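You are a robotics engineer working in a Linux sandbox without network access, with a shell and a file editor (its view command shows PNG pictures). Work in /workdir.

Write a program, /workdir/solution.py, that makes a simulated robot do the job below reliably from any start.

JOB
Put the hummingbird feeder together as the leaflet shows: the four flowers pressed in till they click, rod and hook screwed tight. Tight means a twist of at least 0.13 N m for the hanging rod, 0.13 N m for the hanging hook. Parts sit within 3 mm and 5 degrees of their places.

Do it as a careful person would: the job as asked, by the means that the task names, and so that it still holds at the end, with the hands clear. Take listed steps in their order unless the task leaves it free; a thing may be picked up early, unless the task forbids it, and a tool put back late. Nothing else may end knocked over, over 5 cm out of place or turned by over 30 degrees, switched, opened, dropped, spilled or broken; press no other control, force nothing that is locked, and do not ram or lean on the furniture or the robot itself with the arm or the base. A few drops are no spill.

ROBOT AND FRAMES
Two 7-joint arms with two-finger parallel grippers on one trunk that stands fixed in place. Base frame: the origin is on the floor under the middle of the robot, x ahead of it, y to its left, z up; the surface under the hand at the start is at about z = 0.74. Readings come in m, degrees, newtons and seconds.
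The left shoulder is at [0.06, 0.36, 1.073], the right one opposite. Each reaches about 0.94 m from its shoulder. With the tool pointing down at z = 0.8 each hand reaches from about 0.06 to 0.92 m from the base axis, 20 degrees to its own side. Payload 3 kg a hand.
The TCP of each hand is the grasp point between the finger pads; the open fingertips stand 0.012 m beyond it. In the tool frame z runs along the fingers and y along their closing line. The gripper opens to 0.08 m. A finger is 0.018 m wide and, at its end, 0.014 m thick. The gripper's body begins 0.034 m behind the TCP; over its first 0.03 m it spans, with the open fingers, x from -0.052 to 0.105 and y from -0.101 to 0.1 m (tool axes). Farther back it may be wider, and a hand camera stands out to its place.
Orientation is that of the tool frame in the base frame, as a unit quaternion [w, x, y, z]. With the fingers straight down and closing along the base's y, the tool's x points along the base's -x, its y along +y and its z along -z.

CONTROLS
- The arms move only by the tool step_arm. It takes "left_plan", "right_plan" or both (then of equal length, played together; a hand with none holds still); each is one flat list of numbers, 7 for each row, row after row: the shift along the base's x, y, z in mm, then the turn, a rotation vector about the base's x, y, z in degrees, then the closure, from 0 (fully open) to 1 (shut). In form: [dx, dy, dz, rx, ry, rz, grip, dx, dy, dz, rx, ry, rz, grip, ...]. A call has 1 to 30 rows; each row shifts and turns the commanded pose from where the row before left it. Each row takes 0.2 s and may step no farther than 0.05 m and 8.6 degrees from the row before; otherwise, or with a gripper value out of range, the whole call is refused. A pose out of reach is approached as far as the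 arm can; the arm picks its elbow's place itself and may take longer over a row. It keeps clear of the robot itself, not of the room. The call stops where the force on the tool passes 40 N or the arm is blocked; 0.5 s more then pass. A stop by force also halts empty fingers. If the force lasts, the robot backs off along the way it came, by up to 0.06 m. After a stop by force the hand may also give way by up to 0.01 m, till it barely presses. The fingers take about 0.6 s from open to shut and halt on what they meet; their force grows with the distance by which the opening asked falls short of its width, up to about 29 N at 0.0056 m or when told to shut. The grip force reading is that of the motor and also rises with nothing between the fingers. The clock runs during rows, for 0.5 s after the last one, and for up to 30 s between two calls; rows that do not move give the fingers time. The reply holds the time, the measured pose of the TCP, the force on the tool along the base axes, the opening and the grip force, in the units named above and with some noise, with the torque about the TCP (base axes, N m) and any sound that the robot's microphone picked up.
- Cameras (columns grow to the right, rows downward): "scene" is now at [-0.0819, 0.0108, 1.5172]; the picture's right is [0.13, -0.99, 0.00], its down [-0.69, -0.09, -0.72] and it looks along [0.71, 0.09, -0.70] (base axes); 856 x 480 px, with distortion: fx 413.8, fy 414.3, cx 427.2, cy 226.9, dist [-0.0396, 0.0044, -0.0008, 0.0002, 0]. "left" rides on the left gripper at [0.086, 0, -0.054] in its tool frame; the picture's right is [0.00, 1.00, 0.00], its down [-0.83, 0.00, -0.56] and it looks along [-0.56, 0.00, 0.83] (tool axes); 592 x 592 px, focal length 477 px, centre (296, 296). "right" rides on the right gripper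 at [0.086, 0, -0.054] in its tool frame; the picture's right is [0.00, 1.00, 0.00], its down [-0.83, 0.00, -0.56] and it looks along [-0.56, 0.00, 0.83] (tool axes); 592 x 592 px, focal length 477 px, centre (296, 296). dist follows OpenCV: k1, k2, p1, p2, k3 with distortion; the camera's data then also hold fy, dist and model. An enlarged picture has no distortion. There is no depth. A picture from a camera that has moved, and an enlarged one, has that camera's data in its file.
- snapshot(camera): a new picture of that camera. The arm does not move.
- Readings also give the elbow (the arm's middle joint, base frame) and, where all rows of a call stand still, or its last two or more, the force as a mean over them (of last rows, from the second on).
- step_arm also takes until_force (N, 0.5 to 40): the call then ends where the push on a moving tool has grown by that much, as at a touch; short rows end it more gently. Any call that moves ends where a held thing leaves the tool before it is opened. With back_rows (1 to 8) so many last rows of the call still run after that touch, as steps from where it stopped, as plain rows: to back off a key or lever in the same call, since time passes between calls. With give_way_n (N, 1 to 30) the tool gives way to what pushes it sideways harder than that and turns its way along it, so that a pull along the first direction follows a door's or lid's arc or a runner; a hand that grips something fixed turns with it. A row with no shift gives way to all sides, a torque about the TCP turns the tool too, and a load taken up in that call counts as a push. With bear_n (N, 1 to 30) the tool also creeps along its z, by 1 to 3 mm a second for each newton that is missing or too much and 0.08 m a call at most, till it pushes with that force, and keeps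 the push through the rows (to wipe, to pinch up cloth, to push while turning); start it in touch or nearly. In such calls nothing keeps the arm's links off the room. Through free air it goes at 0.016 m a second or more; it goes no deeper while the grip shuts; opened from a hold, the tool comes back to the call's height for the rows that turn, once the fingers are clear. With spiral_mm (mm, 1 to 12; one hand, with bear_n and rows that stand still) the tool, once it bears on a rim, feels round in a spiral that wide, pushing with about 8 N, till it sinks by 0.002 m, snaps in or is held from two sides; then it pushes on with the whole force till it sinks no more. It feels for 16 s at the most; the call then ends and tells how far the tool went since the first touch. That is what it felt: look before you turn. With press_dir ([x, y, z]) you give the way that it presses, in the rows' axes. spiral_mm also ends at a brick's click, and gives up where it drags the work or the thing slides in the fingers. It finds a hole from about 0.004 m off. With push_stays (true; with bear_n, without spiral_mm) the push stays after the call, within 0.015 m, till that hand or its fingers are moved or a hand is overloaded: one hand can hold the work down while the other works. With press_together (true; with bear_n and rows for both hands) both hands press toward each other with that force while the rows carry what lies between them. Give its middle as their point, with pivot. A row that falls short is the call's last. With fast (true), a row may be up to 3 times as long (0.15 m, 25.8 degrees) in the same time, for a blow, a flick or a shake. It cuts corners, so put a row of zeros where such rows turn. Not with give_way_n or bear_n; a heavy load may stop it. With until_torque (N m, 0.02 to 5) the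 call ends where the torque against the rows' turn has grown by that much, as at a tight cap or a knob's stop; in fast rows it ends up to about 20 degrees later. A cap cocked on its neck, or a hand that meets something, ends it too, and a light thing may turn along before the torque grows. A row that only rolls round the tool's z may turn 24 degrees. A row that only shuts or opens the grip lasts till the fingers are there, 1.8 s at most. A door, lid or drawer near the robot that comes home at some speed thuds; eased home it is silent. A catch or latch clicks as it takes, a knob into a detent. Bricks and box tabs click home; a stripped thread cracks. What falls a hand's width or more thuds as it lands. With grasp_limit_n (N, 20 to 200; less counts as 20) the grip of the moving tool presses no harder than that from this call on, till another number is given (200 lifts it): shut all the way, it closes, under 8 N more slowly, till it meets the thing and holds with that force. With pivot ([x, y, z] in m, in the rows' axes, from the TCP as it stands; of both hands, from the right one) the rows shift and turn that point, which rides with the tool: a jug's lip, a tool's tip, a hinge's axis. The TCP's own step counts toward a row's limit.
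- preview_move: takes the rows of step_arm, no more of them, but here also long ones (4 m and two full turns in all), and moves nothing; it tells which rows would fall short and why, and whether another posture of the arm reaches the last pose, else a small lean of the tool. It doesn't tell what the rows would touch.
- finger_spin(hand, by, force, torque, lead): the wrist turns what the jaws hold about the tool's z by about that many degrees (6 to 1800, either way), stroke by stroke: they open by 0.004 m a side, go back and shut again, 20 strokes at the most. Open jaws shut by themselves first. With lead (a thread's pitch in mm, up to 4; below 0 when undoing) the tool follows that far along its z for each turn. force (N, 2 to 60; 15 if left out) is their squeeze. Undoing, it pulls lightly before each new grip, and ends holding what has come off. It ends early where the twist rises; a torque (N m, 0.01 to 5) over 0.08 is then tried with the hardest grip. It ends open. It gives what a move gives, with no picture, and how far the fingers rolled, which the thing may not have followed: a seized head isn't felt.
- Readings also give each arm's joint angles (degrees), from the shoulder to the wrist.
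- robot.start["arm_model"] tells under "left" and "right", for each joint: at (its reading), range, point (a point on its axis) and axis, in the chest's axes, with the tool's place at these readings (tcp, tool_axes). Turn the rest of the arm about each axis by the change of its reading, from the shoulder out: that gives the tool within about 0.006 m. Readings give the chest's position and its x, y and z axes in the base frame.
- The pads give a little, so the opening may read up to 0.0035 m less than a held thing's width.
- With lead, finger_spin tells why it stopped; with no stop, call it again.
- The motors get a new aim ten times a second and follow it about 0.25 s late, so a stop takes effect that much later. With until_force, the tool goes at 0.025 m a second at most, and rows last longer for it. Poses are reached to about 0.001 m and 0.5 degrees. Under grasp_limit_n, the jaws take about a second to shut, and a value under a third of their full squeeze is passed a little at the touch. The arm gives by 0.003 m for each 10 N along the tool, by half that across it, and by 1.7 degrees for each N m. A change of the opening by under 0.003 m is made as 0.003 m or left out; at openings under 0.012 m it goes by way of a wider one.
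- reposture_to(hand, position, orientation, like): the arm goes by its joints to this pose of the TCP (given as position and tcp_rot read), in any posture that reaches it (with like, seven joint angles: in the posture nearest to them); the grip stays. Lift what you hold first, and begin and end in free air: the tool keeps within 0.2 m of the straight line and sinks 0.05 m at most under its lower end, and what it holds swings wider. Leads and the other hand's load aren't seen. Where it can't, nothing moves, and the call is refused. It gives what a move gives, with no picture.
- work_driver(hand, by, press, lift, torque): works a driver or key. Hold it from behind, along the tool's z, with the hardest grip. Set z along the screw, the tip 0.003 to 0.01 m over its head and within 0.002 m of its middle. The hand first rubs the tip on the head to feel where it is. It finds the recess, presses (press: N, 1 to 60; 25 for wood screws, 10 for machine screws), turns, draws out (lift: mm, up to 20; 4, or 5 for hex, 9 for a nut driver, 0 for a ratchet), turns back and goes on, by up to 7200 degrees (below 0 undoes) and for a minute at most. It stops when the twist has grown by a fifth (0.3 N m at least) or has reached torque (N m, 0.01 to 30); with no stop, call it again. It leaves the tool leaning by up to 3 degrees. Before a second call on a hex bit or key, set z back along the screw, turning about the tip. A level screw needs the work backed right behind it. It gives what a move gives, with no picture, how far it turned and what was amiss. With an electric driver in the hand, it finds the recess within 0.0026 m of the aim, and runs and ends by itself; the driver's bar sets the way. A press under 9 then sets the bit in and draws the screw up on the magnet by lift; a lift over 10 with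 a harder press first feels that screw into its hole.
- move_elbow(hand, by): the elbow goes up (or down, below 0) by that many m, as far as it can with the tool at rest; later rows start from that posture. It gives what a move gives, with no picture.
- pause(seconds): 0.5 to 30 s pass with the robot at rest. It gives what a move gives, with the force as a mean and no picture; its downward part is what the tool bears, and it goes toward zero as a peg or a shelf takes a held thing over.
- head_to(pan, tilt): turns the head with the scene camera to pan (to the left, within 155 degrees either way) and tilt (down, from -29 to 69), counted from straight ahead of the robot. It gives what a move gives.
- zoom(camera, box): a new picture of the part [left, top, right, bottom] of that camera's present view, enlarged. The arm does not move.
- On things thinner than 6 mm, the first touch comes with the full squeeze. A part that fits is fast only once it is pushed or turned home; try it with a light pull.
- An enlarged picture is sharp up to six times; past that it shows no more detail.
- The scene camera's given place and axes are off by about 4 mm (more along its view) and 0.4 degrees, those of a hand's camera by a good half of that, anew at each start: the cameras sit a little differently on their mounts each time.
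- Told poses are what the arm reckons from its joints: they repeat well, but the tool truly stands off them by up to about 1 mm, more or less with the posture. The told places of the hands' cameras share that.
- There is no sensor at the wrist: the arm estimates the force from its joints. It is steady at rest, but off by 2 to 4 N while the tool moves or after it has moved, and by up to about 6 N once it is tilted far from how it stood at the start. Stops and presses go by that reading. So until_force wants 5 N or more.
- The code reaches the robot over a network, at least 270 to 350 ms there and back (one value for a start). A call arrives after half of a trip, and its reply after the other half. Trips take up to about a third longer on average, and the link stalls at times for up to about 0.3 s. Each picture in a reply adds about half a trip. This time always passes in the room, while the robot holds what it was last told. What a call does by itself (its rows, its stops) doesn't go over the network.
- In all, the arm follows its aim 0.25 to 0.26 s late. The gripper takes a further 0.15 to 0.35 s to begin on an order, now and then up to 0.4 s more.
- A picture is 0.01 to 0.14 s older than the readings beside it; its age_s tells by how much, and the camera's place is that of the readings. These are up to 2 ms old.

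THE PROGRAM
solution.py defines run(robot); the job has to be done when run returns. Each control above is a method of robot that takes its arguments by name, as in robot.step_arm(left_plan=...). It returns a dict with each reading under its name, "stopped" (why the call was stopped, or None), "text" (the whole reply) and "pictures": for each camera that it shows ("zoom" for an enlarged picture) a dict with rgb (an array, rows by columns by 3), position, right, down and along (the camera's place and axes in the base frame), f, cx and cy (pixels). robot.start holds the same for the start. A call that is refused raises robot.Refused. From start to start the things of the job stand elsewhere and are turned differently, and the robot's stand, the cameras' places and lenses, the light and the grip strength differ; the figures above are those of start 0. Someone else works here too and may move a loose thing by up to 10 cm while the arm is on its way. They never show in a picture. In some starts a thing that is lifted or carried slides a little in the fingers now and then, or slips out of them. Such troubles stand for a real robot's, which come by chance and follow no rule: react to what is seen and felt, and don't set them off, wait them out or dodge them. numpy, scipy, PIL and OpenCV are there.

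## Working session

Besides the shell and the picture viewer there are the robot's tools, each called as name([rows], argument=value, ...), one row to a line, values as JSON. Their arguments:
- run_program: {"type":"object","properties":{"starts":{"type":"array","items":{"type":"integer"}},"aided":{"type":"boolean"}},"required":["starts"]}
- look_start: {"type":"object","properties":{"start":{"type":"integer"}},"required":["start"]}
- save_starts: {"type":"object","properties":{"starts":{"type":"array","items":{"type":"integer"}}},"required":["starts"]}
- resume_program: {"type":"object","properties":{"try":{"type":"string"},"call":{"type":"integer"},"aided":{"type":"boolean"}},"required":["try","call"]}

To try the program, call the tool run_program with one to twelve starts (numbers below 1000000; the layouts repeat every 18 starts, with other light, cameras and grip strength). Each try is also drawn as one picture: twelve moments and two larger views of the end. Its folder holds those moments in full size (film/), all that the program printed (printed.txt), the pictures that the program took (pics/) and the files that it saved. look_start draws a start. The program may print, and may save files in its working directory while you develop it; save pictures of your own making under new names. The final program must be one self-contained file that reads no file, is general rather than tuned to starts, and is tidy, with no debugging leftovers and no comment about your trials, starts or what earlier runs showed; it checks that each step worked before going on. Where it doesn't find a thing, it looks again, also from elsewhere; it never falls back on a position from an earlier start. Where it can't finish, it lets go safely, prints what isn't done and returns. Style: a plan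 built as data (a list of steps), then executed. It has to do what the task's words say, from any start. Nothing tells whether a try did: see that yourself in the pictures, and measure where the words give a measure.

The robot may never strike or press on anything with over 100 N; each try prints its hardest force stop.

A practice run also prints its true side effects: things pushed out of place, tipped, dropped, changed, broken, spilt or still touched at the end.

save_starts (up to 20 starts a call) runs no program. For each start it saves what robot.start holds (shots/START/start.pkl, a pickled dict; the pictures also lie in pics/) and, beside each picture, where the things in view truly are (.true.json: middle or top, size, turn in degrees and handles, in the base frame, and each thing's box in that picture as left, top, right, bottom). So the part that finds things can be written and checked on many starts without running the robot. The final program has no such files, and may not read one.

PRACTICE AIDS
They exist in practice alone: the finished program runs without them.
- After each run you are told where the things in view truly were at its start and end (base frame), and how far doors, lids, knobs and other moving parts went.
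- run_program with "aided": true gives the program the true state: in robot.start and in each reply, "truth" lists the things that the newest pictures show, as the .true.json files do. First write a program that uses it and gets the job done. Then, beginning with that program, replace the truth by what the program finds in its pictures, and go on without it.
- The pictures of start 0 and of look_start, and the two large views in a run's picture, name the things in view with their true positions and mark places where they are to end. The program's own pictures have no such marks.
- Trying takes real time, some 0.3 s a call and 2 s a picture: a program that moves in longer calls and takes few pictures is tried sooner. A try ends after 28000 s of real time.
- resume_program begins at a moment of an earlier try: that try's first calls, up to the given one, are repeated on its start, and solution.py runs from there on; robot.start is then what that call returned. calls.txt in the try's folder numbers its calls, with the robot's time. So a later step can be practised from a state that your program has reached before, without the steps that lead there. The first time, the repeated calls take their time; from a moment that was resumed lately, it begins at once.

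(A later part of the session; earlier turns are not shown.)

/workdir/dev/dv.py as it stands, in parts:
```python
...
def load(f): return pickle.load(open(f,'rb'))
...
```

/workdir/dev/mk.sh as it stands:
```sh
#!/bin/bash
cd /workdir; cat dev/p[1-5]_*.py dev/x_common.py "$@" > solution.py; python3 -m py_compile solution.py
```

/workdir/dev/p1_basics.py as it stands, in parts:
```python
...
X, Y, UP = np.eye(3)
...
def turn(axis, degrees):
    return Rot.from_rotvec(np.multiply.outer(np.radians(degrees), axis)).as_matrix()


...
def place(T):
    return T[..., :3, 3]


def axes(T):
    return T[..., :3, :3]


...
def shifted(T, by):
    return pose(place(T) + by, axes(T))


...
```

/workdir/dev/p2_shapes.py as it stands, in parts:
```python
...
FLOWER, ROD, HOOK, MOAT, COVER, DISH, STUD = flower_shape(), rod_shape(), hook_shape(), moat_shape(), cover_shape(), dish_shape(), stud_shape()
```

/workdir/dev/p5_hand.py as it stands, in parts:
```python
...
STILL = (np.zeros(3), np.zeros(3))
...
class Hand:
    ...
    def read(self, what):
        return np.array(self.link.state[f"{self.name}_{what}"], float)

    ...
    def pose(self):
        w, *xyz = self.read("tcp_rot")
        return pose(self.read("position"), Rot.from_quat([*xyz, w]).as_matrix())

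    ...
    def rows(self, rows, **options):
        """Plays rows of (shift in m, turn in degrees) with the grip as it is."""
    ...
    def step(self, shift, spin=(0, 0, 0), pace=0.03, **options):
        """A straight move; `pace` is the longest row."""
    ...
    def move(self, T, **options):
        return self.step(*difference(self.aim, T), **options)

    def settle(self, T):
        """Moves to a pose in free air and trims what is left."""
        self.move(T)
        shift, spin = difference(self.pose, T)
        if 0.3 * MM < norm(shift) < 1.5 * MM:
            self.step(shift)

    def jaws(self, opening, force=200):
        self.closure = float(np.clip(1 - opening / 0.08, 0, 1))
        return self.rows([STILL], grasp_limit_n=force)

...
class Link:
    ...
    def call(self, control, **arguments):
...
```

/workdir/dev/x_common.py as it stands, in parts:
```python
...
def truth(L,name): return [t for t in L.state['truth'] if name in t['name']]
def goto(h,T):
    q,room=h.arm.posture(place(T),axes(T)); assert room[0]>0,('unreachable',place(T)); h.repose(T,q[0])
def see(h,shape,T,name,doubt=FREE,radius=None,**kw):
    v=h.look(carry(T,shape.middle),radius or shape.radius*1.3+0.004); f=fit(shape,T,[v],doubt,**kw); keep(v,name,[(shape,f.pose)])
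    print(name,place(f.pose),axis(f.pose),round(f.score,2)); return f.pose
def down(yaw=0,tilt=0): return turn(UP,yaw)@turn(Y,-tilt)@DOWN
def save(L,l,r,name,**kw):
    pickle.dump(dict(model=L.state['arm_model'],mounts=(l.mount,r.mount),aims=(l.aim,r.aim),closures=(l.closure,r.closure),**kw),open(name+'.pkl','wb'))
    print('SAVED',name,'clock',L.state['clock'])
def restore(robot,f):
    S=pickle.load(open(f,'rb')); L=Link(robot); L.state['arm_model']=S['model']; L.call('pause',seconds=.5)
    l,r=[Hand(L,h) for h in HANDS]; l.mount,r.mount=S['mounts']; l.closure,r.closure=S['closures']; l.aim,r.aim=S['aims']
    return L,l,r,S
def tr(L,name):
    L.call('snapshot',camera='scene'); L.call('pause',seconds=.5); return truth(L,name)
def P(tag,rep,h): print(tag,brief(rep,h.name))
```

```bash
cd /workdir; grep -v -E "^(chest|head|ASTRAY|stopped in)" runs/011_start1/printed.txt | cut -c1-430
```

```text
foot [-0.0006 -0.0013  0.0047]
down clock: 208.1 | position: [0.5809, 0.1208, 0.9049] | force: [0.0, 0.7, 0.9] | wrist_torque: [-0.2, 0.05, -0.05] | opening: 0.0192 | finger_force: 42.8 | stopped in row 5 (right hand): the force on the tool changed by as much as was asked; the commanded pose now lies on the row's line, as far along as the tool got
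foot [-0.0003 -0.0008  0.0009]
spiral clock: 216.9 | position: [0.5848, 0.1193, 0.8987] | force: [1.2, -0.4, 2.2] | wrist_torque: [0.05, 0.08, 0.0] | opening: 0.0192 | finger_force: 42.9 | the right tool went since the first touch: [0.0037, -0.0015, -0.0065] | stopped in row 2 (right hand): it sank and bears again, or is held from two sides; the commanded pose is now the measured one
foot [ 0.0043 -0.0016 -0.0053] [{'name': 'hanging rod', 'centre': [0.584, 0.119, 0.863], 'size': [0.022, 0.022, 0.129], 'yaw': -90.0, 'tilt': 0, 'foot_top_z': [0.798, 0.927]}]
[36.1 39.3  8.1 87.4 -7.7 53.3 31.9]
turn clock: 221.3 | position: [0.5858, 0.1221, 0.8983] | force: [0.2, 0.2, 8.2] | wrist_torque: [-0.05, 0.2, 0.05] | opening: 0.0192 | finger_force: 43.5
foot [ 0.0048 -0.0006 -0.0057] 87.1 [{'name': 'hanging rod', 'centre': [0.585, 0.122, 0.862], 'size': [0.022, 0.022, 0.129], 'yaw': -150.0, 'tilt': 0, 'foot_top_z': [0.798, 0.927]}] -90.0
turn clock: 225.8 | position: [0.5889, 0.1223, 0.8985] | force: [-0.1, -3.0, 4.6] | wrist_torque: [0.1, 0.11, -0.17] | opening: 0.0192 | finger_force: 42.9
foot [ 0.0048 -0.0014 -0.0055] 119.9 [] -89.0
turn clock: 228.9 | position: [0.5881, 0.1228, 0.8982] | force: [0.4, -2.0, 6.1] | wrist_torque: [-0.11, 0.13, 0.05] | opening: 0.0192 | finger_force: 43.4
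foot [ 0.0042 -0.0006 -0.0058] 119.9 [] -90.0
pull clock: 233.8 | position: [0.5879, 0.1225, 0.8994] | force: [-0.2, -0.3, -0.9] | wrist_torque: [-0.16, -0.12, -0.1] | opening: 0.0192 | finger_force: 43.7
foot [ 0.0039 -0.001  -0.0046] [{'name': 'hanging rod', 'centre': [0.588, 0.123, 0.863], 'size': [0.022, 0.022, 0.129], 'yaw': 148.0, 'tilt': 0, 'foot_top_z': [0.799, 0.928]}] [{'name': 'nectar dish', 'centre': [0.588, 0.123, 0.773], 'size': [0.148, 0.148, 0.064], 'yaw': -90.0, 'tilt': 0, 'foot_top_z': [0.741, 0.805]}]
```

```bash
cd /workdir; tail -5 runs/011_start1/calls.txt; python3 - <<'E'
import pickle
S=pickle.load(open('/workdir/runs/010_start1/D.pkl','rb'))
for h in ('left','right'): print(S['model'][h]['range'])
E
cat > dev/x5.py <<'E'
def run(robot):
    L,l,r,S=restore(robot,'/workdir/runs/010_start1/D.pkl'); C=S['C']; g=S['g']; r.aim=r.pose
    r.jaws(.05); r.step(0*X,UP*150); print(r.read('joint angles'))
    Rd=pose([.588,.1228,.798]); Rd=see(r,ROD,Rd,'rod',(5,5,.3,.2,.2,.1)); print(tr(L,'rod'))
    r.settle(pose([*place(Rd)[:2],.798+.0985],down(15)))
    save(L,l,r,'E',C=C,Rd=Rd,T0=S['T0'])
    for i in range(7):
        rep=L.call('finger_spin',hand='right',by=360,force=15,lead=1.0); r.aim=r.pose
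        P('spin',rep,r); t=tr(L,'rod'); d=truth(L,'dish'); print(r.read('joint angles')[6],[(a['centre'],a['yaw']) for a in t+d]); see(r,ROD,Rd,'rod',(5,5,5,.2,.2,.1))
E
dev/mk.sh dev/x5.py
```

```text
145 230.9 s pause
146 231.4 s zoom
147 233.8 s step_arm
148 234.2 s snapshot
149 235.7 s pause
[[-164.0, 164.0], [-99.0, 99.0], [-164.0, 164.0], [6.0, 174.0], [-164.0, 164.0], [-33.0, 179.0], [-209.0, 119.0]]
[[-164.0, 164.0], [-99.0, 99.0], [-164.0, 164.0], [6.0, 174.0], [-164.0, 164.0], [-33.0, 179.0], [-209.0, 119.0]]
```

resume_program(try="011_start1", call=146, aided=true)

```text
start 1: the program ran to its end; ended at 471 s after 35 calls; force stops 0; side effects: none; picture: runs/012_start1/film.png
truly, at the start (base frame, m): nectar dish middle [0.787, 0.116, 0.772], turned -88.0 degrees; feeder cover middle [0.655, 0.334, 0.752], turned -101.0 degrees; ant moat middle [0.767, -0.073, 0.76], turned -90.0 degrees; feeder flower middle [0.678, 0.029, 0.753], turned 14.0 degrees; feeder flower middle [0.638, -0.12, 0.751], turned 171.0 degrees; feeder flower middle [0.827, -0.26, 0.751], turned 171.0 degrees; feeder flower middle [0.641, -0.163, 0.751], turned -82.0 degrees; hanging rod middle [0.767, -0.135, 0.812], turned -90.0 degrees; hanging hook middle [0.671, -0.219, 0.778], turned -43.0 degrees; feeder parts board middle [0.735, -0.135, 0.753], turned -90.0 degrees
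truly, at the end (base frame, m): nectar dish middle [0.59, 0.121, 0.772], turned 35.0 degrees; feeder cover middle [0.59, 0.121, 0.78], turned 19.0 degrees; ant moat middle [0.767, -0.073, 0.76], turned -90.0 degrees; feeder flower middle [0.678, 0.029, 0.753], turned 14.0 degrees; feeder flower middle [0.638, -0.12, 0.751], turned 171.0 degrees; feeder flower middle [0.639, 0.138, 0.781], turned -61.0 degrees; feeder flower middle [0.641, -0.163, 0.751], turned -82.0 degrees; hanging rod middle [0.59, 0.121, 0.857], turned 149.0 degrees; hanging hook middle [0.671, -0.219, 0.778], turned -43.0 degrees; feeder parts board middle [0.735, -0.135, 0.753], turned -90.0 degrees
[ 90.9  78.5 -81.9  81.4  77.2  82.7 -31.3]
rod [0.5896 0.1232 0.7979] [ 0.0002 -0.0015  1.    ] 0.59
[{'name': 'hanging rod', 'centre': [0.589, 0.123, 0.862], 'size': [0.022, 0.022, 0.129], 'yaw': 148.0, 'tilt': 0, 'foot_top_z': [0.798, 0.927]}]
SAVED E clock 245.4
spin clock: 275.6 | position: [0.59, 0.1219, 0.8936] | force: [0.4, -1.1, 0.9] | wrist_torque: [0.04, 0.07, 0.0] | opening: 0.0319 | finger_force: 0.2 | fingers rolled: 360.0 | strokes: 4
10.6 [([0.591, 0.12, 0.862], 148.0), ([0.591, 0.12, 0.772], 149.0)]
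rod [0.5925 0.1201 0.7965] [-0.0004 -0.0011  1.    ] 0.52
spin clock: 307.9 | position: [0.5884, 0.1217, 0.8926] | force: [0.5, -0.7, 1.4] | wrist_torque: [0.03, -0.07, 0.04] | opening: 0.0319 | finger_force: 0.2 | fingers rolled: 360.0 | strokes: 4
22.4 [([0.59, 0.122, 0.861], 149.0), ([0.59, 0.122, 0.772], 44.0)]
rod [0.5909 0.1218 0.7961] [-0.0003 -0.0003  1.    ] 0.5
spin clock: 340.0 | position: [0.5882, 0.1209, 0.8919] | force: [1.4, -0.1, 1.1] | wrist_torque: [-0.02, 0.06, -0.02] | opening: 0.0319 | finger_force: 0.1 | fingers rolled: 360.0 | strokes: 4
27.7 [([0.59, 0.121, 0.86], 149.0), ([0.59, 0.121, 0.772], -29.0)]
rod [0.5914 0.1216 0.7955] [-0.0002 -0.0004  1.    ] 0.55
spin clock: 372.4 | position: [0.5864, 0.1202, 0.8913] | force: [1.3, -0.2, 2.1] | wrist_torque: [-0.1, 0.09, 0.1] | opening: 0.0319 | finger_force: 0.0 | fingers rolled: 360.0 | strokes: 4
29.9 [([0.59, 0.121, 0.859], 149.0), ([0.59, 0.121, 0.772], -112.0)]
rod [0.5914 0.1218 0.7945] [-0.0001 -0.0028  1.    ] 0.56
spin clock: 404.6 | position: [0.5856, 0.12, 0.8906] | force: [0.5, -0.3, 2.2] | wrist_torque: [-0.02, 0.22, 0.07] | opening: 0.0319 | finger_force: 0.0 | fingers rolled: 360.0 | strokes: 4
31.1 [([0.59, 0.121, 0.859], 150.0), ([0.59, 0.121, 0.772], 176.0)]
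rod [0.5918 0.1214 0.7936] [-0.0003 -0.0011  1.    ] 0.5
spin clock: 436.5 | position: [0.5848, 0.1197, 0.8905] | force: [0.1, -1.2, 0.5] | wrist_torque: [0.01, 0.09, 0.03] | opening: 0.0319 | finger_force: 0.1 | fingers rolled: 360.0 | strokes: 4
32.2 [([0.589, 0.121, 0.858], 149.0), ([0.589, 0.121, 0.772], 96.0)]
rod [0.5909 0.121  0.7927] [-0.0004 -0.0014  1.    ] 0.54
spin clock: 468.8 | position: [0.5843, 0.1194, 0.8904] | force: [0.7, 0.3, 1.5] | wrist_torque: [-0.12, -0.04, 0.04] | opening: 0.0319 | finger_force: 0.1 | fingers rolled: 360.0 | strokes: 4
33.2 [([0.59, 0.121, 0.857], 149.0), ([0.59, 0.121, 0.772], 35.0)]
rod [0.5902 0.1233 0.7976] [ 0.0001 -0.0011  1.    ] 0.08
```

```bash
cd /workdir; grep -v -E "^(chest|head|ASTRAY|stopped in)" runs/012_start1/printed.txt | cut -c1-430 | head -5
```

```text
[ 90.9  78.5 -81.9  81.4  77.2  82.7 -31.3]
rod [0.5896 0.1232 0.7979] [ 0.0002 -0.0015  1.    ] 0.59
[{'name': 'hanging rod', 'centre': [0.589, 0.123, 0.862], 'size': [0.022, 0.022, 0.129], 'yaw': 148.0, 'tilt': 0, 'foot_top_z': [0.798, 0.927]}]
SAVED E clock 245.4
spin clock: 275.6 | position: [0.59, 0.1219, 0.8936] | force: [0.4, -1.1, 0.9] | wrist_torque: [0.04, 0.07, 0.0] | opening: 0.0319 | finger_force: 0.2 | fingers rolled: 360.0 | strokes: 4
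```

```bash
cd /workdir; tail -3 runs/012_start1/calls.txt; cat > dev/x6.py <<'E'
def yaws(L): 
    t=tr(L,'rod'); return [(a['name'][-4:],a['centre'],a['yaw']) for a in t+truth(L,'dish')+truth(L,'cover')]
def run(robot):
    L,l,r,S=restore(robot,'/workdir/runs/012_start1/E.pkl'); r.aim=r.pose
    r.jaws(.05); r.step(UP*.08); goto(r,pose([.59,.121,.97],down(100))); print(r.read('joint angles'))
    for th in (.05,.1,.15,.2):
        for sp in (24,6):
            rep=r.rows([(0*X,-UP*sp)]*int(96/sp),until_torque=th); print('free',th,sp,rep['stopped'],r.read('wrist_torque'),r.read('joint angles')[6]); r.move(pose([.59,.121,.97],down(100)))
    r.move(pose([.59,.121,.93],down(100)))
    Rd=pose([.59,.121,.7925]); Rd=see(r,ROD,Rd,'rod',(5,5,.3,.2,.2,.1)); print(yaws(L))
    r.settle(pose([.5898,.121,.7925+.0975],down(100))); P('grip',r.jaws(0),r)
    save(L,l,r,'F',T0=S['T0'])
    for i in range(22):
        rep=r.rows([(0*X,-UP*2.5)]*4+[STILL]*3,bear_n=15); print(i,r.read('force'),r.read('wrist_torque'),r.read('joint angles')[6],place(r.pose),rep['text'].count('heard'),yaws(L))
E
dev/mk.sh dev/x6.py
```

```text
179 469.1 s snapshot
180 470.6 s pause
181 471.0 s zoom
```

resume_program(try="012_start1", call=181, aided=true)

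```text
start 1: the program ran to its end; ended at 628 s after 93 calls; force stops 0; side effects: hf rod is still touched; picture: runs/013_start1/film.png
truly, at the start (base frame, m): nectar dish middle [0.787, 0.116, 0.772], turned -88.0 degrees; feeder cover middle [0.655, 0.334, 0.752], turned -101.0 degrees; ant moat middle [0.767, -0.073, 0.76], turned -90.0 degrees; feeder flower middle [0.678, 0.029, 0.753], turned 14.0 degrees; feeder flower middle [0.638, -0.12, 0.751], turned 171.0 degrees; feeder flower middle [0.827, -0.26, 0.751], turned 171.0 degrees; feeder flower middle [0.641, -0.163, 0.751], turned -82.0 degrees; hanging rod middle [0.767, -0.135, 0.812], turned -90.0 degrees; hanging hook middle [0.671, -0.219, 0.778], turned -43.0 degrees; feeder parts board middle [0.735, -0.135, 0.753], turned -90.0 degrees
truly, at the end (base frame, m): nectar dish middle [0.59, 0.122, 0.772], turned 9.0 degrees; feeder cover middle [0.59, 0.122, 0.78], turned -7.0 degrees; ant moat middle [0.767, -0.073, 0.76], turned -90.0 degrees; feeder flower middle [0.678, 0.029, 0.753], turned 14.0 degrees; feeder flower middle [0.638, -0.12, 0.751], turned 171.0 degrees; feeder flower middle [0.642, 0.116, 0.781], turned -87.0 degrees; feeder flower middle [0.641, -0.163, 0.751], turned -82.0 degrees; hanging rod middle [0.59, 0.122, 0.856], turned -61.0 degrees; hanging hook middle [0.671, -0.219, 0.778], turned -43.0 degrees; feeder parts board middle [0.735, -0.135, 0.753], turned -90.0 degrees
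6.0), ('dish', [0.591, 0.122, 0.772], 35.0), ('over', [0.591, 0.122, 0.78], 19.0)]
11 [-0.5  0.5 14.5] [0.13 0.05 0.09] 57.5 [0.5921 0.1214 0.8879] 0 [(' rod', [0.591, 0.122, 0.857], 26.0), ('dish', [0.591, 0.122, 0.772], 34.0), ('over', [0.591, 0.122, 0.78], 19.0)]
12 [-0.9 -2.7 15.9] [-0.31  0.09 -0.09] 66.8 [0.5923 0.1213 0.8878] 0 [(' rod', [0.591, 0.122, 0.857], 16.0), ('dish', [0.591, 0.122, 0.772], 34.0), ('over', [0.591, 0.122, 0.78], 19.0)]
13 [-0.5 -1.  14.9] [-0.09 -0.05 -0.04] 76.1 [0.5921 0.1214 0.8877] 0 [(' rod', [0.591, 0.122, 0.857], 6.0), ('dish', [0.591, 0.122, 0.772], 34.0), ('over', [0.591, 0.122, 0.78], 19.0)]
14 [ 0.5 -0.8 15.2] [-0.04  0.05  0.03] 85.1 [0.5921 0.1214 0.8876] 0 [(' rod', [0.591, 0.122, 0.857], -4.0), ('dish', [0.591, 0.122, 0.772], 34.0), ('over', [0.591, 0.122, 0.78], 19.0)]
15 [-1.   0.1 16. ] [-0.13  0.07  0.07] 94.7 [0.592  0.1214 0.8876] 0 [(' rod', [0.591, 0.122, 0.856], -14.0), ('dish', [0.591, 0.122, 0.772], 34.0), ('over', [0.592, 0.122, 0.78], 19.0)]
16 [ 0.9  0.  15.3] [-0.08  0.1   0.15] 103.4 [0.5919 0.1214 0.8875] 0 [(' rod', [0.591, 0.122, 0.856], -24.0), ('dish', [0.591, 0.122, 0.772], 34.0), ('over', [0.592, 0.123, 0.78], 18.0)]
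17 [ 3.5  0.  13.4] [0.14 0.33 0.05] 112.7 [0.5916 0.1213 0.8874] 0 [(' rod', [0.591, 0.122, 0.856], -34.0), ('dish', [0.591, 0.122, 0.772], 34.0), ('over', [0.591, 0.122, 0.78], 18.0)]
18 [ 1.7  1.  15.4] [-0.22  0.22  0.22] 119.7 [0.5918 0.1217 0.8874] 0 [(' rod', [0.592, 0.123, 0.856], -43.0), ('dish', [0.592, 0.123, 0.772], 26.0), ('over', [0.592, 0.123, 0.78], 10.0)]
19 [ 1.1  0.4 14. ] [-0.18  0.41  0.2 ] 119.7 [0.5915 0.1217 0.8871] 0 [(' rod', [0.592, 0.122, 0.856], -52.0), ('dish', [0.592, 0.122, 0.772], 17.0), ('over', [0.592, 0.123, 0.78], 2.0)]
20 [ 2.2 -0.5 12.3] [-0.1   0.19  0.14] 119.6 [0.5913 0.1199 0.8869] 0 [(' rod', [0.59, 0.122, 0.856], -61.0), ('dish', [0.59, 0.122, 0.772], 9.0), ('over', [0.59, 0.122, 0.78], -7.0)]
ASTRAY [ 0.0014 -0.0011  0.0001] [  0.0587  -0.0979 -10.1602] row 1 (row 1: joint 7 at its end (1 is at the shoulder); short by 0.0 m and 2.0 degrees)
right joints allow a turn about the tool's z of: [0.0, -330.0]
chest position: [-0.0002, -0.0003, 1.0729]
chest axes: [[1.0, 0.0, 0.0003], [0.0, 1.0, 0.0001], [-0.0003, -0.0001, 1.0]]
head pan, tilt: [7.5, 44.0]
21 [-1.4 -1.6 14.4] [-0.04  0.2   0.09] 118.6 [0.5899 0.121  0.8868] 0 [(' rod', [0.59, 0.122, 0.856], -61.0), ('dish', [0.59, 0.122, 0.772], 9.0), ('over', [0.59, 0.122, 0.78], -7.0)]
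```

```bash
cd /workdir; grep -v -E "^(chest|head|ASTRAY|stopped in)" runs/013_start1/printed.txt | cut -c1-300 | head -28
```

```text
[ 34.9  35.6   9.6  82.5  -6.5  62.5 -54.4]
free 0.05 24 None [-0.1   0.1  -0.05] 36.0
free 0.05 6 stopped in row 2 (right hand): the torque grew by the amount asked; the commanded pose is now the measured one [-0.04  0.09  0.07] -51.5
free 0.1 24 stopped in row 2 (right hand): the torque grew by the amount asked; the commanded pose is now the measured one [-0.14  0.02  0.07] -47.1
free 0.1 6 None [-0.18 -0.11  0.11] 36.6
free 0.15 24 None [0.02 0.02 0.07] 36.9
free 0.15 6 stopped in row 9 (right hand): the torque grew by the amount asked; the commanded pose is now the measured one [0.05 0.07 0.07] -15.1
free 0.2 24 None [-0.16 -0.01  0.12] 37.1
free 0.2 6 None [0.01 0.07 0.04] 37.0
rod [0.5894 0.1213 0.7924] [0.0013 0.0003 1.    ] 0.68
[(' rod', [0.59, 0.121, 0.857], 149.0), ('dish', [0.59, 0.121, 0.772], 35.0), ('over', [0.59, 0.121, 0.78], 19.0)]
grip clock: 535.3 | position: [0.5899, 0.1212, 0.89] | force: [0.3, -1.1, 2.3] | wrist_torque: [-0.04, 0.18, -0.03] | opening: 0.0198 | finger_force: 43.2
SAVED F clock 535.3
0 [-0.2 -0.3 14. ] [-0.11  0.23  0.04] -44.2 [0.5906 0.1215 0.8897] 0 [(' rod', [0.59, 0.121, 0.857], 138.0), ('dish', [0.59, 0.121, 0.772], 35.0), ('over', [0.591, 0.121, 0.78], 19.0)]
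1 [-1.6 -3.1 16.1] [0.   0.23 0.14] -35.0 [0.5909 0.1216 0.8894] 0 [(' rod', [0.591, 0.121, 0.857], 128.0), ('dish', [0.591, 0.121, 0.772], 35.0), ('over', [0.591, 0.121, 0.78], 19.0)]
2 [-1.3 -2.1 15.1] [-0.09  0.05 -0.03] -25.8 [0.5911 0.1217 0.8893] 0 [(' rod', [0.591, 0.121, 0.857], 117.0), ('dish', [0.591, 0.121, 0.772], 35.0), ('over', [0.591, 0.122, 0.78], 19.0)]
3 [-1.1 -2.1 15.4] [ 0.22  0.41 -0.06] -16.2 [0.5913 0.1218 0.8891] 0 [(' rod', [0.591, 0.122, 0.857], 107.0), ('dish', [0.591, 0.122, 0.772], 35.0), ('over', [0.591, 0.122, 0.78], 19.0)]
4 [ 0.5 -0.3 14.3] [-0.06  0.3   0.2 ] -7.2 [0.5914 0.1219 0.8888] 0 [(' rod', [0.591, 0.122, 0.857], 97.0), ('dish', [0.591, 0.122, 0.772], 35.0), ('over', [0.591, 0.122, 0.78], 19.0)]
5 [-0.6 -0.9 15.8] [-0.12  0.08 -0.01] 2.2 [0.5916 0.122  0.8888] 0 [(' rod', [0.591, 0.122, 0.857], 86.0), ('dish', [0.591, 0.122, 0.772], 35.0), ('over', [0.591, 0.122, 0.78], 19.0)]
6 [-0.2  1.3 14.7] [-0.13 -0.12 -0.01] 11.6 [0.5917 0.1219 0.8887] 0 [(' rod', [0.591, 0.122, 0.857], 76.0), ('dish', [0.591, 0.122, 0.772], 35.0), ('over', [0.591, 0.122, 0.78], 19.0)]
7 [-0.3  0.6 15. ] [-0.03 -0.04  0.06] 20.7 [0.5917 0.1217 0.8886] 0 [(' rod', [0.591, 0.122, 0.857], 66.0), ('dish', [0.591, 0.122, 0.772], 35.0), ('over', [0.591, 0.122, 0.78], 19.0)]
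8 [-0.1  0.8 14.8] [-0.21 -0.01 -0.03] 29.7 [0.5918 0.1217 0.8885] 0 [(' rod', [0.591, 0.122, 0.857], 57.0), ('dish', [0.591, 0.122, 0.772], 35.0), ('over', [0.591, 0.122, 0.78], 19.0)]
9 [ 1.  -0.3 14.9] [-0.06  0.14  0.08] 39.0 [0.5919 0.1215 0.8884] 0 [(' rod', [0.591, 0.122, 0.857], 46.0), ('dish', [0.591, 0.122, 0.772], 35.0), ('over', [0.591, 0.122, 0.78], 19.0)]
10 [ 0.  -1.9 16.4] [-0.18  0.13  0.05] 48.2 [0.592  0.1215 0.8883] 0 [(' rod', [0.591, 0.122, 0.857], 36.0), ('dish', [0.591, 0.122, 0.772], 35.0), ('over', [0.591, 0.122, 0.78], 19.0)]
11 [-0.5  0.5 14.5] [0.13 0.05 0.09] 57.5 [0.5921 0.1214 0.8879] 0 [(' rod', [0.591, 0.122, 0.857], 26.0), ('dish', [0.591, 0.122, 0.772], 34.0), ('over', [0.591, 0.122, 0.78], 19.0)]
12 [-0.9 -2.7 15.9] [-0.31  0.09 -0.09] 66.8 [0.5923 0.1213 0.8878] 0 [(' rod', [0.591, 0.122, 0.857], 16.0), ('dish', [0.591, 0.122, 0.772], 34.0), ('over', [0.591, 0.122, 0.78], 19.0)]
13 [-0.5 -1.  14.9] [-0.09 -0.05 -0.04] 76.1 [0.5921 0.1214 0.8877] 0 [(' rod', [0.591, 0.122, 0.857], 6.0), ('dish', [0.591, 0.122, 0.772], 34.0), ('over', [0.591, 0.122, 0.78], 19.0)]
14 [ 0.5 -0.8 15.2] [-0.04  0.05  0.03] 85.1 [0.5921 0.1214 0.8876] 0 [(' rod', [0.591, 0.122, 0.857], -4.0), ('dish', [0.591, 0.122, 0.772], 34.0), ('over', [0.591, 0.122, 0.78], 19.0)]
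```

```bash
cd /workdir; tail -8 runs/013_start1/calls.txt; cat > dev/x7.py <<'E'
def yaws(L): 
    t=tr(L,'rod')+truth(L,'dish'); return [(a['name'][-4:],a['centre'],a['yaw']) for a in t], (t[0]['yaw']-t[1]['yaw'])%360 if len(t)>1 else None
def run(robot):
    L,l,r,S=restore(robot,'/workdir/runs/013_start1/F.pkl'); r.aim=r.pose
    def regrip():
        r.aim=r.pose; r.jaws(.05); r.step(UP*.003); 
        yaw=np.degrees(np.arctan2(*(axes(r.pose)@-X)[1::-1])); r.step(0*X,UP*((60-yaw)%360))
        Rd=see(r,ROD,pose([*place(r.pose)[:2],.792]),'rod',(5,5,.3,.2,.2,.1)); r.settle(pose([*place(Rd)[:2],.792+.096],down(60))); r.jaws(0)
    for bear in (6,12,20,30):
        regrip(); print('bear',bear,r.read('joint angles')[6])
        for th in (.2,.25,.3,.4,.5,.7,1.):
            r.jaws(.03); r.jaws(0)
            rep=r.rows([STILL]*5+[(0*X,-UP*2.)]*8,bear_n=bear,until_torque=th); print(th,(rep['stopped'] or '')[:40],r.read('force'),r.read('wrist_torque')[2],r.read('joint angles')[6],place(r.pose)[2],[x for x in rep['text'].split('\n') if 'heard' in x],yaws(L)[1])
            if not rep['stopped']: break
E
sed -i '/if astray: print/d' dev/p5_hand.py; dev/mk.sh dev/x7.py
```

```text
267 619.3 s snapshot
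268 621.0 s pause
269 622.7 s step_arm
270 623.2 s snapshot
271 624.7 s pause
272 625.8 s step_arm
273 626.3 s snapshot
274 627.8 s pause
```

resume_program(try="013_start1", call=265, aided=true)

```text
start 1: the program ran to its end; ended at 774 s after 91 calls; force stops 0; side effects: hf rod is still touched; picture: runs/014_start1/film.png
truly, at the start (base frame, m): nectar dish middle [0.787, 0.116, 0.772], turned -88.0 degrees; feeder cover middle [0.655, 0.334, 0.752], turned -101.0 degrees; ant moat middle [0.767, -0.073, 0.76], turned -90.0 degrees; feeder flower middle [0.678, 0.029, 0.753], turned 14.0 degrees; feeder flower middle [0.638, -0.12, 0.751], turned 171.0 degrees; feeder flower middle [0.827, -0.26, 0.751], turned 171.0 degrees; feeder flower middle [0.641, -0.163, 0.751], turned -82.0 degrees; hanging rod middle [0.767, -0.135, 0.812], turned -90.0 degrees; hanging hook middle [0.671, -0.219, 0.778], turned -43.0 degrees; feeder parts board middle [0.735, -0.135, 0.753], turned -90.0 degrees
truly, at the end (base frame, m): nectar dish middle [0.614, 0.143, 0.772], turned -78.0 degrees; feeder cover middle [0.614, 0.143, 0.78], turned -94.0 degrees; ant moat middle [0.767, -0.073, 0.76], turned -90.0 degrees; feeder flower middle [0.678, 0.029, 0.753], turned 14.0 degrees; feeder flower middle [0.638, -0.12, 0.751], turned 171.0 degrees; feeder flower middle [0.611, 0.091, 0.78], turned -174.0 degrees; feeder flower middle [0.641, -0.163, 0.751], turned -82.0 degrees; hanging rod middle [0.614, 0.143, 0.856], turned -154.0 degrees; feeder parts board middle [0.735, -0.135, 0.753], turned -90.0 degrees; hummingbird feeder leaflet middle [1.063, 0.101, 0.873], turned -102.0 degrees
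rod [0.5924 0.1231 0.7919] [-0.0006 -0.0003  1.    ] 0.58
bear 6 -18.8
0.2  [-1.4 -0.6  8.8] 0.07 -4.2 0.8869 [] 291.0
rod [0.5935 0.1232 0.7919] [-0.0009 -0.0004  1.    ] 0.61
bear 12 -18.1
0.2 stopped in row 13 (right hand): the torq [0.1 0.7 3.4] -0.07 -4.4 0.8867 [] 291.0
0.25 stopped in row 9 (right hand): the torqu [0.3 1.  2.7] 0.15 1.1 0.8868 [] 291.0
0.3  [ 3.5  0.4 11. ] 0.28 15.6 0.8868 [] 291.0
rod [0.5983 0.1262 0.7919] [-0.0005 -0.0004  1.    ] 0.63
bear 20 -17.6
0.2 stopped in row 12 (right hand): the torq [0.  0.  3.5] 0.05 -7.0 0.8869 [] 289.0
0.25 stopped in row 9 (right hand): the torqu [-0.7  0.1  2. ] -0.02 -2.7 0.8867 [] 289.0
0.3 stopped in row 9 (right hand): the torqu [0.1 0.2 2.3] -0.06 2.7 0.8866 [] 288.0
0.4 stopped in row 10 (right hand): the torq [1.7 0.  1.7] 0.07 9.7 0.8869 [] 288.0
0.5  [ 0.8 -1.3 19.8] 0.31 24.0 0.8868 [] 287.0
rod [0.6082 0.1357 0.792 ] [ 0.0001 -0.0009  1.    ] 0.58
bear 30 -16.9
0.2 stopped in row 7 (right hand): the torqu [ 0.  -0.7  3.7] -0.02 -16.4 0.8871 [] 288.0
0.25 stopped in row 8 (right hand): the torqu [-1.3 -1.7  4.6] -0.11 -14.6 0.8868 [] 286.0
0.3 stopped in row 8 (right hand): the torqu [-0.4 -1.7  4.2] 0.13 -12.0 0.8868 [] 286.0
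0.4  [ 1.1  0.4 30.3] 0.25 2.3 0.8868 [] 284.0
```

```bash
cd /workdir; cut -c1-200 runs/014_start1/printed.txt | head -12
```

```text
rod [0.5924 0.1231 0.7919] [-0.0006 -0.0003  1.    ] 0.58
bear 6 -18.8
0.2  [-1.4 -0.6  8.8] 0.07 -4.2 0.8869 [] 291.0
rod [0.5935 0.1232 0.7919] [-0.0009 -0.0004  1.    ] 0.61
bear 12 -18.1
0.2 stopped in row 13 (right hand): the torq [0.1 0.7 3.4] -0.07 -4.4 0.8867 [] 291.0
0.25 stopped in row 9 (right hand): the torqu [0.3 1.  2.7] 0.15 1.1 0.8868 [] 291.0
0.3  [ 3.5  0.4 11. ] 0.28 15.6 0.8868 [] 291.0
rod [0.5983 0.1262 0.7919] [-0.0005 -0.0004  1.    ] 0.63
bear 20 -17.6
0.2 stopped in row 12 (right hand): the torq [0.  0.  3.5] 0.05 -7.0 0.8869 [] 289.0
0.25 stopped in row 9 (right hand): the torqu [-0.7  0.1  2. ] -0.02 -2.7 0.8867 [] 289.0
```

```bash
cd /workdir; tail -3 runs/014_start1/calls.txt; cat > dev/x8.py <<'E'
def yaws(L): 
    t=tr(L,'rod')+truth(L,'dish'); return [(a['name'][-4:],a['centre'],a['yaw']) for a in t], (t[0]['yaw']-t[1]['yaw'])%360 if len(t)>1 else None
def run(robot):
    L,l,r,S=restore(robot,'/workdir/runs/013_start1/F.pkl'); r.aim=r.pose; l.aim=l.pose
    r.jaws(.05); r.step(UP*.003)
    yaw=np.degrees(np.arctan2(*(axes(r.pose)@-X)[1::-1])); r.step(0*X,UP*((100-yaw)%360))
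    Rd=see(r,ROD,pose([*place(r.pose)[:2],.792]),'rod',(5,5,.3,.2,.2,.1))
    s,c=np.sin(np.radians(38)),np.cos(np.radians(38)); z=np.array([0,-s,-c]); x=np.array([0,c,-s]); R=np.c_[x,np.cross(z,x),z]
    T=pose([place(Rd)[0],place(Rd)[1]+.066,.797],R)
    l.jaws(0); goto(l,shifted(T,[0,.1,.1])); l.move(shifted(T,UP*.01)); P('touch',l.step(-UP*.03,until_force=5),l)
    P('bear',l.rows([STILL]*4,bear_n=28,push_stays=True,press_dir=[0,0,-1]),l)
    r.settle(pose([*place(Rd)[:2],.792+.0965],down(100))); r.jaws(0)
    for i in range(24):
        rep=r.step(0*X,-UP*2.); h=[x for x in rep['text'].split('\n') if 'heard' in x]; a=r.read('wrist_torque')[2]
        tq=[]
        for k in range(3): L.call('pause',seconds=1); tq.append(r.read('wrist_torque')[2])
        print(i,a,tq,l.read('force'),r.read('joint angles')[6],r.opening,h,yaws(L))
E
dev/mk.sh dev/x8.py
```

```text
354 771.7 s step_arm
355 772.1 s snapshot
356 773.7 s pause
```

resume_program(try="014_start1", call=356, aided=true)

```text
start 1: the program ran to its end; ended at 1021 s after 157 calls; force stops 0; side effects: hf cover is still touched; hf rod is still touched; picture: runs/015_start1/film.png
truly, at the start (base frame, m): nectar dish middle [0.787, 0.116, 0.772], turned -88.0 degrees; feeder cover middle [0.655, 0.334, 0.752], turned -101.0 degrees; ant moat middle [0.767, -0.073, 0.76], turned -90.0 degrees; feeder flower middle [0.678, 0.029, 0.753], turned 14.0 degrees; feeder flower middle [0.638, -0.12, 0.751], turned 171.0 degrees; feeder flower middle [0.827, -0.26, 0.751], turned 171.0 degrees; feeder flower middle [0.641, -0.163, 0.751], turned -82.0 degrees; hanging rod middle [0.767, -0.135, 0.812], turned -90.0 degrees; hanging hook middle [0.671, -0.219, 0.778], turned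 -43.0 degrees; feeder parts board middle [0.735, -0.135, 0.753], turned -90.0 degrees
truly, at the end (base frame, m): nectar dish middle [0.614, 0.145, 0.773], turned -84.0 degrees; feeder cover middle [0.614, 0.145, 0.781], turned -100.0 degrees; ant moat middle [0.767, -0.073, 0.76], turned -90.0 degrees; feeder flower middle [0.678, 0.029, 0.753], turned 14.0 degrees; feeder flower middle [0.638, -0.12, 0.751], turned 171.0 degrees; feeder flower middle [0.605, 0.094, 0.783], turned -180.0 degrees; feeder flower middle [0.641, -0.163, 0.751], turned -82.0 degrees; hanging rod middle [0.614, 0.147, 0.858], turned 179.0 degrees; hanging hook middle [0.671, -0.219, 0.778], turned -43.0 degrees; feeder parts board middle [0.735, -0.135, 0.753], turned -90.0 degrees; small yellow t-shirt middle [0.912, 0.541, 0.774], its own corners (two of the hem, then the upper outer ends) [[0.912, 0.472, 0.742], [0.912, 0.529, 0.741], [1.006, 0.57, 0.741], [0.83, 0.482, 0.745]], the middle of its top edge [0.917, 0.632, 0.741], 21% lying open; hummingbird feeder leaflet middle [1.063, 0.101, 0.873], turned -102.0 degrees
[] ([(' rod', [0.613, 0.148, 0.858], -174.0), ('dish', [0.613, 0.145, 0.773], -84.0)], 270.0)
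11 0.27 [np.float64(0.19), np.float64(0.15), np.float64(0.12)] [ 2.5  0.2 28.2] -30.4 0.0198 [] ([(' rod', [0.613, 0.147, 0.858], -175.0), ('dish', [0.613, 0.145, 0.773], -85.0)], 270.0)
12 0.38 [np.float64(0.31), np.float64(0.27), np.float64(0.23)] [ 3.2 -0.1 28. ] -28.9 0.0198 [] ([(' rod', [0.614, 0.147, 0.858], -177.0), ('dish', [0.613, 0.145, 0.773], -84.0)], 267.0)
13 0.46 [np.float64(0.39), np.float64(0.36), np.float64(0.32)] [ 3.3 -0.2 28. ] -26.8 0.0198 [] ([(' rod', [0.614, 0.148, 0.858], -178.0), ('dish', [0.613, 0.145, 0.774], -85.0)], 267.0)
14 0.6 [np.float64(0.51), np.float64(0.46), np.float64(0.44)] [ 3.6 -0.4 28.1] -25.2 0.0198 [] ([(' rod', [0.614, 0.147, 0.858], -180.0), ('dish', [0.613, 0.145, 0.773], -85.0)], 265.0)
15 0.22 [np.float64(0.15), np.float64(0.12), np.float64(0.1)] [ 3.  -0.6 28.3] -23.0 0.0195 [] ([(' rod', [0.613, 0.147, 0.858], 180.0), ('dish', [0.613, 0.145, 0.773], -85.0)], 265.0)
16 0.36 [np.float64(0.32), np.float64(0.27), np.float64(0.25)] [ 3.7 -0.3 28.7] -6.0 0.0198 [] ([(' rod', [0.613, 0.147, 0.858], 179.0), ('dish', [0.613, 0.145, 0.773], -85.0)], 264.0)
17 0.24 [np.float64(0.22), np.float64(0.23), np.float64(0.22)] [ 3.3 -0.4 28.8] -6.0 0.0198 [] ([(' rod', [0.614, 0.147, 0.858], 179.0), ('dish', [0.613, 0.145, 0.773], -84.0)], 263.0)
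18 0.22 [np.float64(0.22), np.float64(0.22), np.float64(0.22)] [ 3.2 -0.4 28.8] -5.9 0.0198 [] ([(' rod', [0.614, 0.147, 0.858], 179.0), ('dish', [0.613, 0.145, 0.773], -84.0)], 263.0)
19 0.21 [np.float64(0.21), np.float64(0.21), np.float64(0.21)] [ 3.1 -0.5 29. ] -5.9 0.0198 [] ([(' rod', [0.614, 0.147, 0.858], 179.0), ('dish', [0.613, 0.145, 0.773], -84.0)], 263.0)
20 0.21 [np.float64(0.21), np.float64(0.22), np.float64(0.21)] [ 3.  -0.5 28.9] -5.9 0.0198 [] ([(' rod', [0.614, 0.147, 0.858], 179.0), ('dish', [0.613, 0.145, 0.773], -84.0)], 263.0)
21 0.2 [np.float64(0.2), np.float64(0.2), np.float64(0.21)] [ 2.8 -0.5 29. ] -5.9 0.0198 [] ([(' rod', [0.614, 0.147, 0.858], 179.0), ('dish', [0.614, 0.145, 0.773], -84.0)], 263.0)
22 0.21 [np.float64(0.19), np.float64(0.2), np.float64(0.19)] [ 2.7 -0.5 28.8] -5.9 0.0198 [] ([(' rod', [0.614, 0.147, 0.858], 179.0), ('dish', [0.614, 0.145, 0.773], -84.0)], 263.0)
23 0.21 [np.float64(0.2), np.float64(0.19), np.float64(0.2)] [ 2.6 -0.5 29. ] -5.9 0.0198 [] ([(' rod', [0.614, 0.147, 0.858], 179.0), ('dish', [0.614, 0.145, 0.773], -84.0)], 263.0)
```

```bash
cd /workdir; cut -c1-250 runs/015_start1/printed.txt | head -20
```

```text
rod [0.6145 0.1447 0.7919] [-0.001  -0.0006  1.    ] 0.34
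touch clock: 792.7 | position: [0.6139, 0.211, 0.7924] | force: [-0.7, 0.5, -2.2] | wrist_torque: [-0.39, 0.19, -0.06] | opening: 0.0 | finger_force: 23.8 | stopped in row 1 (left hand): the force on the tool changed by as much as was asked; the comm
bear clock: 794.5 | position: [0.6152, 0.2117, 0.7916] | force: [-6.9, 0.0, 27.4] | wrist_torque: [-0.26, 0.2, 0.01] | opening: 0.0 | finger_force: 23.8
0 0.11 [np.float64(0.06), np.float64(0.03), np.float64(0.02)] [-3.  -0.2 28.1] -50.7 0.0195 [] ([(' rod', [0.615, 0.146, 0.858], -157.0), ('dish', [0.615, 0.144, 0.773], -81.0)], 284.0)
1 0.16 [np.float64(0.12), np.float64(0.09), np.float64(0.08)] [-1.1 -0.1 27.3] -49.0 0.0195 [] ([(' rod', [0.614, 0.147, 0.858], -159.0), ('dish', [0.614, 0.144, 0.773], -82.0)], 283.0)
2 0.36 [np.float64(0.32), np.float64(0.3), np.float64(0.29)] [-0.4 -0.1 27.1] -47.2 0.0195 [] ([(' rod', [0.614, 0.147, 0.858], -161.0), ('dish', [0.614, 0.144, 0.773], -82.0)], 281.0)
3 0.16 [np.float64(0.11), np.float64(0.08), np.float64(0.07)] [-0.2  0.  27.1] -45.4 0.0195 [] ([(' rod', [0.614, 0.147, 0.858], -162.0), ('dish', [0.613, 0.144, 0.773], -83.0)], 281.0)
4 0.14 [np.float64(0.08), np.float64(0.07), np.float64(0.04)] [ 0.8  0.6 26.7] -43.6 0.0195 [] ([(' rod', [0.614, 0.147, 0.858], -164.0), ('dish', [0.613, 0.145, 0.773], -83.0)], 279.0)
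5 0.27 [np.float64(0.22), np.float64(0.19), np.float64(0.16)] [ 1.2  0.4 26.5] -41.8 0.0195 [] ([(' rod', [0.614, 0.147, 0.858], -166.0), ('dish', [0.613, 0.145, 0.773], -83.0)], 277.0)
6 0.22 [np.float64(0.15), np.float64(0.1), np.float64(0.08)] [ 1.9  0.3 26.3] -39.8 0.0195 [] ([(' rod', [0.614, 0.147, 0.858], -168.0), ('dish', [0.613, 0.145, 0.773], -84.0)], 276.0)
7 0.28 [np.float64(0.19), np.float64(0.16), np.float64(0.13)] [ 1.7  0.7 28.4] -37.9 0.0195 [] ([(' rod', [0.614, 0.147, 0.858], -169.0), ('dish', [0.613, 0.145, 0.773], -84.0)], 275.0)
8 0.34 [np.float64(0.27), np.float64(0.23), np.float64(0.2)] [ 1.9  0.2 28.3] -36.0 0.0195 [] ([(' rod', [0.614, 0.148, 0.858], -171.0), ('dish', [0.613, 0.145, 0.773], -84.0)], 273.0)
9 0.47 [np.float64(0.38), np.float64(0.34), np.float64(0.32)] [ 2.   0.1 28.5] -34.2 0.0195 [] ([(' rod', [0.613, 0.147, 0.858], -172.0), ('dish', [0.613, 0.145, 0.773], -84.0)], 272.0)
10 0.47 [np.float64(0.4), np.float64(0.36), np.float64(0.32)] [ 2.6  0.2 28.1] -32.4 0.0198 [] ([(' rod', [0.613, 0.148, 0.858], -174.0), ('dish', [0.613, 0.145, 0.773], -84.0)], 270.0)
11 0.27 [np.float64(0.19), np.float64(0.15), np.float64(0.12)] [ 2.5  0.2 28.2] -30.4 0.0198 [] ([(' rod', [0.613, 0.147, 0.858], -175.0), ('dish', [0.613, 0.145, 0.773], -85.0)], 270.0)
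12 0.38 [np.float64(0.31), np.float64(0.27), np.float64(0.23)] [ 3.2 -0.1 28. ] -28.9 0.0198 [] ([(' rod', [0.614, 0.147, 0.858], -177.0), ('dish', [0.613, 0.145, 0.773], -84.0)], 267.0)
13 0.46 [np.float64(0.39), np.float64(0.36), np.float64(0.32)] [ 3.3 -0.2 28. ] -26.8 0.0198 [] ([(' rod', [0.614, 0.148, 0.858], -178.0), ('dish', [0.613, 0.145, 0.774], -85.0)], 267.0)
14 0.6 [np.float64(0.51), np.float64(0.46), np.float64(0.44)] [ 3.6 -0.4 28.1] -25.2 0.0198 [] ([(' rod', [0.614, 0.147, 0.858], -180.0), ('dish', [0.613, 0.145, 0.773], -85.0)], 265.0)
15 0.22 [np.float64(0.15), np.float64(0.12), np.float64(0.1)] [ 3.  -0.6 28.3] -23.0 0.0195 [] ([(' rod', [0.613, 0.147, 0.858], 180.0), ('dish', [0.613, 0.145, 0.773], -85.0)], 265.0)
16 0.36 [np.float64(0.32), np.float64(0.27), np.float64(0.25)] [ 3.7 -0.3 28.7] -6.0 0.0198 [] ([(' rod', [0.613, 0.147, 0.858], 179.0), ('dish', [0.613, 0.145, 0.773], -85.0)], 264.0)
```

```bash
cd /workdir; cat > dev/x8.py <<'E'
def yaws(L): 
    t=tr(L,'rod')+truth(L,'dish'); return [(a['name'][-4:],a['centre'],a['yaw']) for a in t], (t[0]['yaw']-t[1]['yaw'])%360 if len(t)>1 else None
def run(robot):
    L,l,r,S=restore(robot,'/workdir/runs/013_start1/F.pkl'); r.aim=r.pose; l.aim=l.pose
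    r.jaws(.05); r.step(UP*.003)
    yaw=np.degrees(np.arctan2(*(axes(r.pose)@-X)[1::-1])); r.step(0*X,UP*((150-yaw)%360))
    Rd=see(r,ROD,pose([*place(r.pose)[:2],.792]),'rod',(5,5,.3,.2,.2,.1))
    s,c=np.sin(np.radians(42)),np.cos(np.radians(42)); o=turn(UP,128)@X; z=-s*o-c*UP; x=c*o-s*UP; R=np.c_[x,np.cross(z,x),z]
    T=pose([*(place(Rd)+o*.048)[:2],.799],R)
    l.jaws(0); goto(l,shifted(T,o*.1+UP*.1)); l.move(shifted(T,UP*.01)); P('touch',l.step(-UP*.03,until_force=5),l)
    P('bear',l.rows([STILL]*4,bear_n=25,push_stays=True,press_dir=[0,0,-1]),l)
    Rd=see(r,ROD,Rd,'rod',(5,5,.3,.2,.2,.1)); G=pose([*place(Rd)[:2],.792+.0965],down(150)); r.settle(G)
    save(L,l,r,'G',G=G); print(yaws(L))
    for tq in (None,.1,.15,.2,.3,.4):
        rep=L.call('finger_spin',hand='right',by=60,force=15,lead=1.0,**({'torque':tq} if tq else {})); r.aim=r.pose
        P(str(tq),rep,r); print(yaws(L)); r.settle(G)
    for th in (.3,.4,.5,.6,.8,1.):
        r.jaws(0); rep=r.rows([(0*X,-UP*3.)]*15,until_torque=th); P(str(th),rep,r); print(r.read('joint angles')[6],yaws(L)); r.jaws(.04); r.settle(G)
E
dev/mk.sh dev/x8.py
```

```text
(no output)
```

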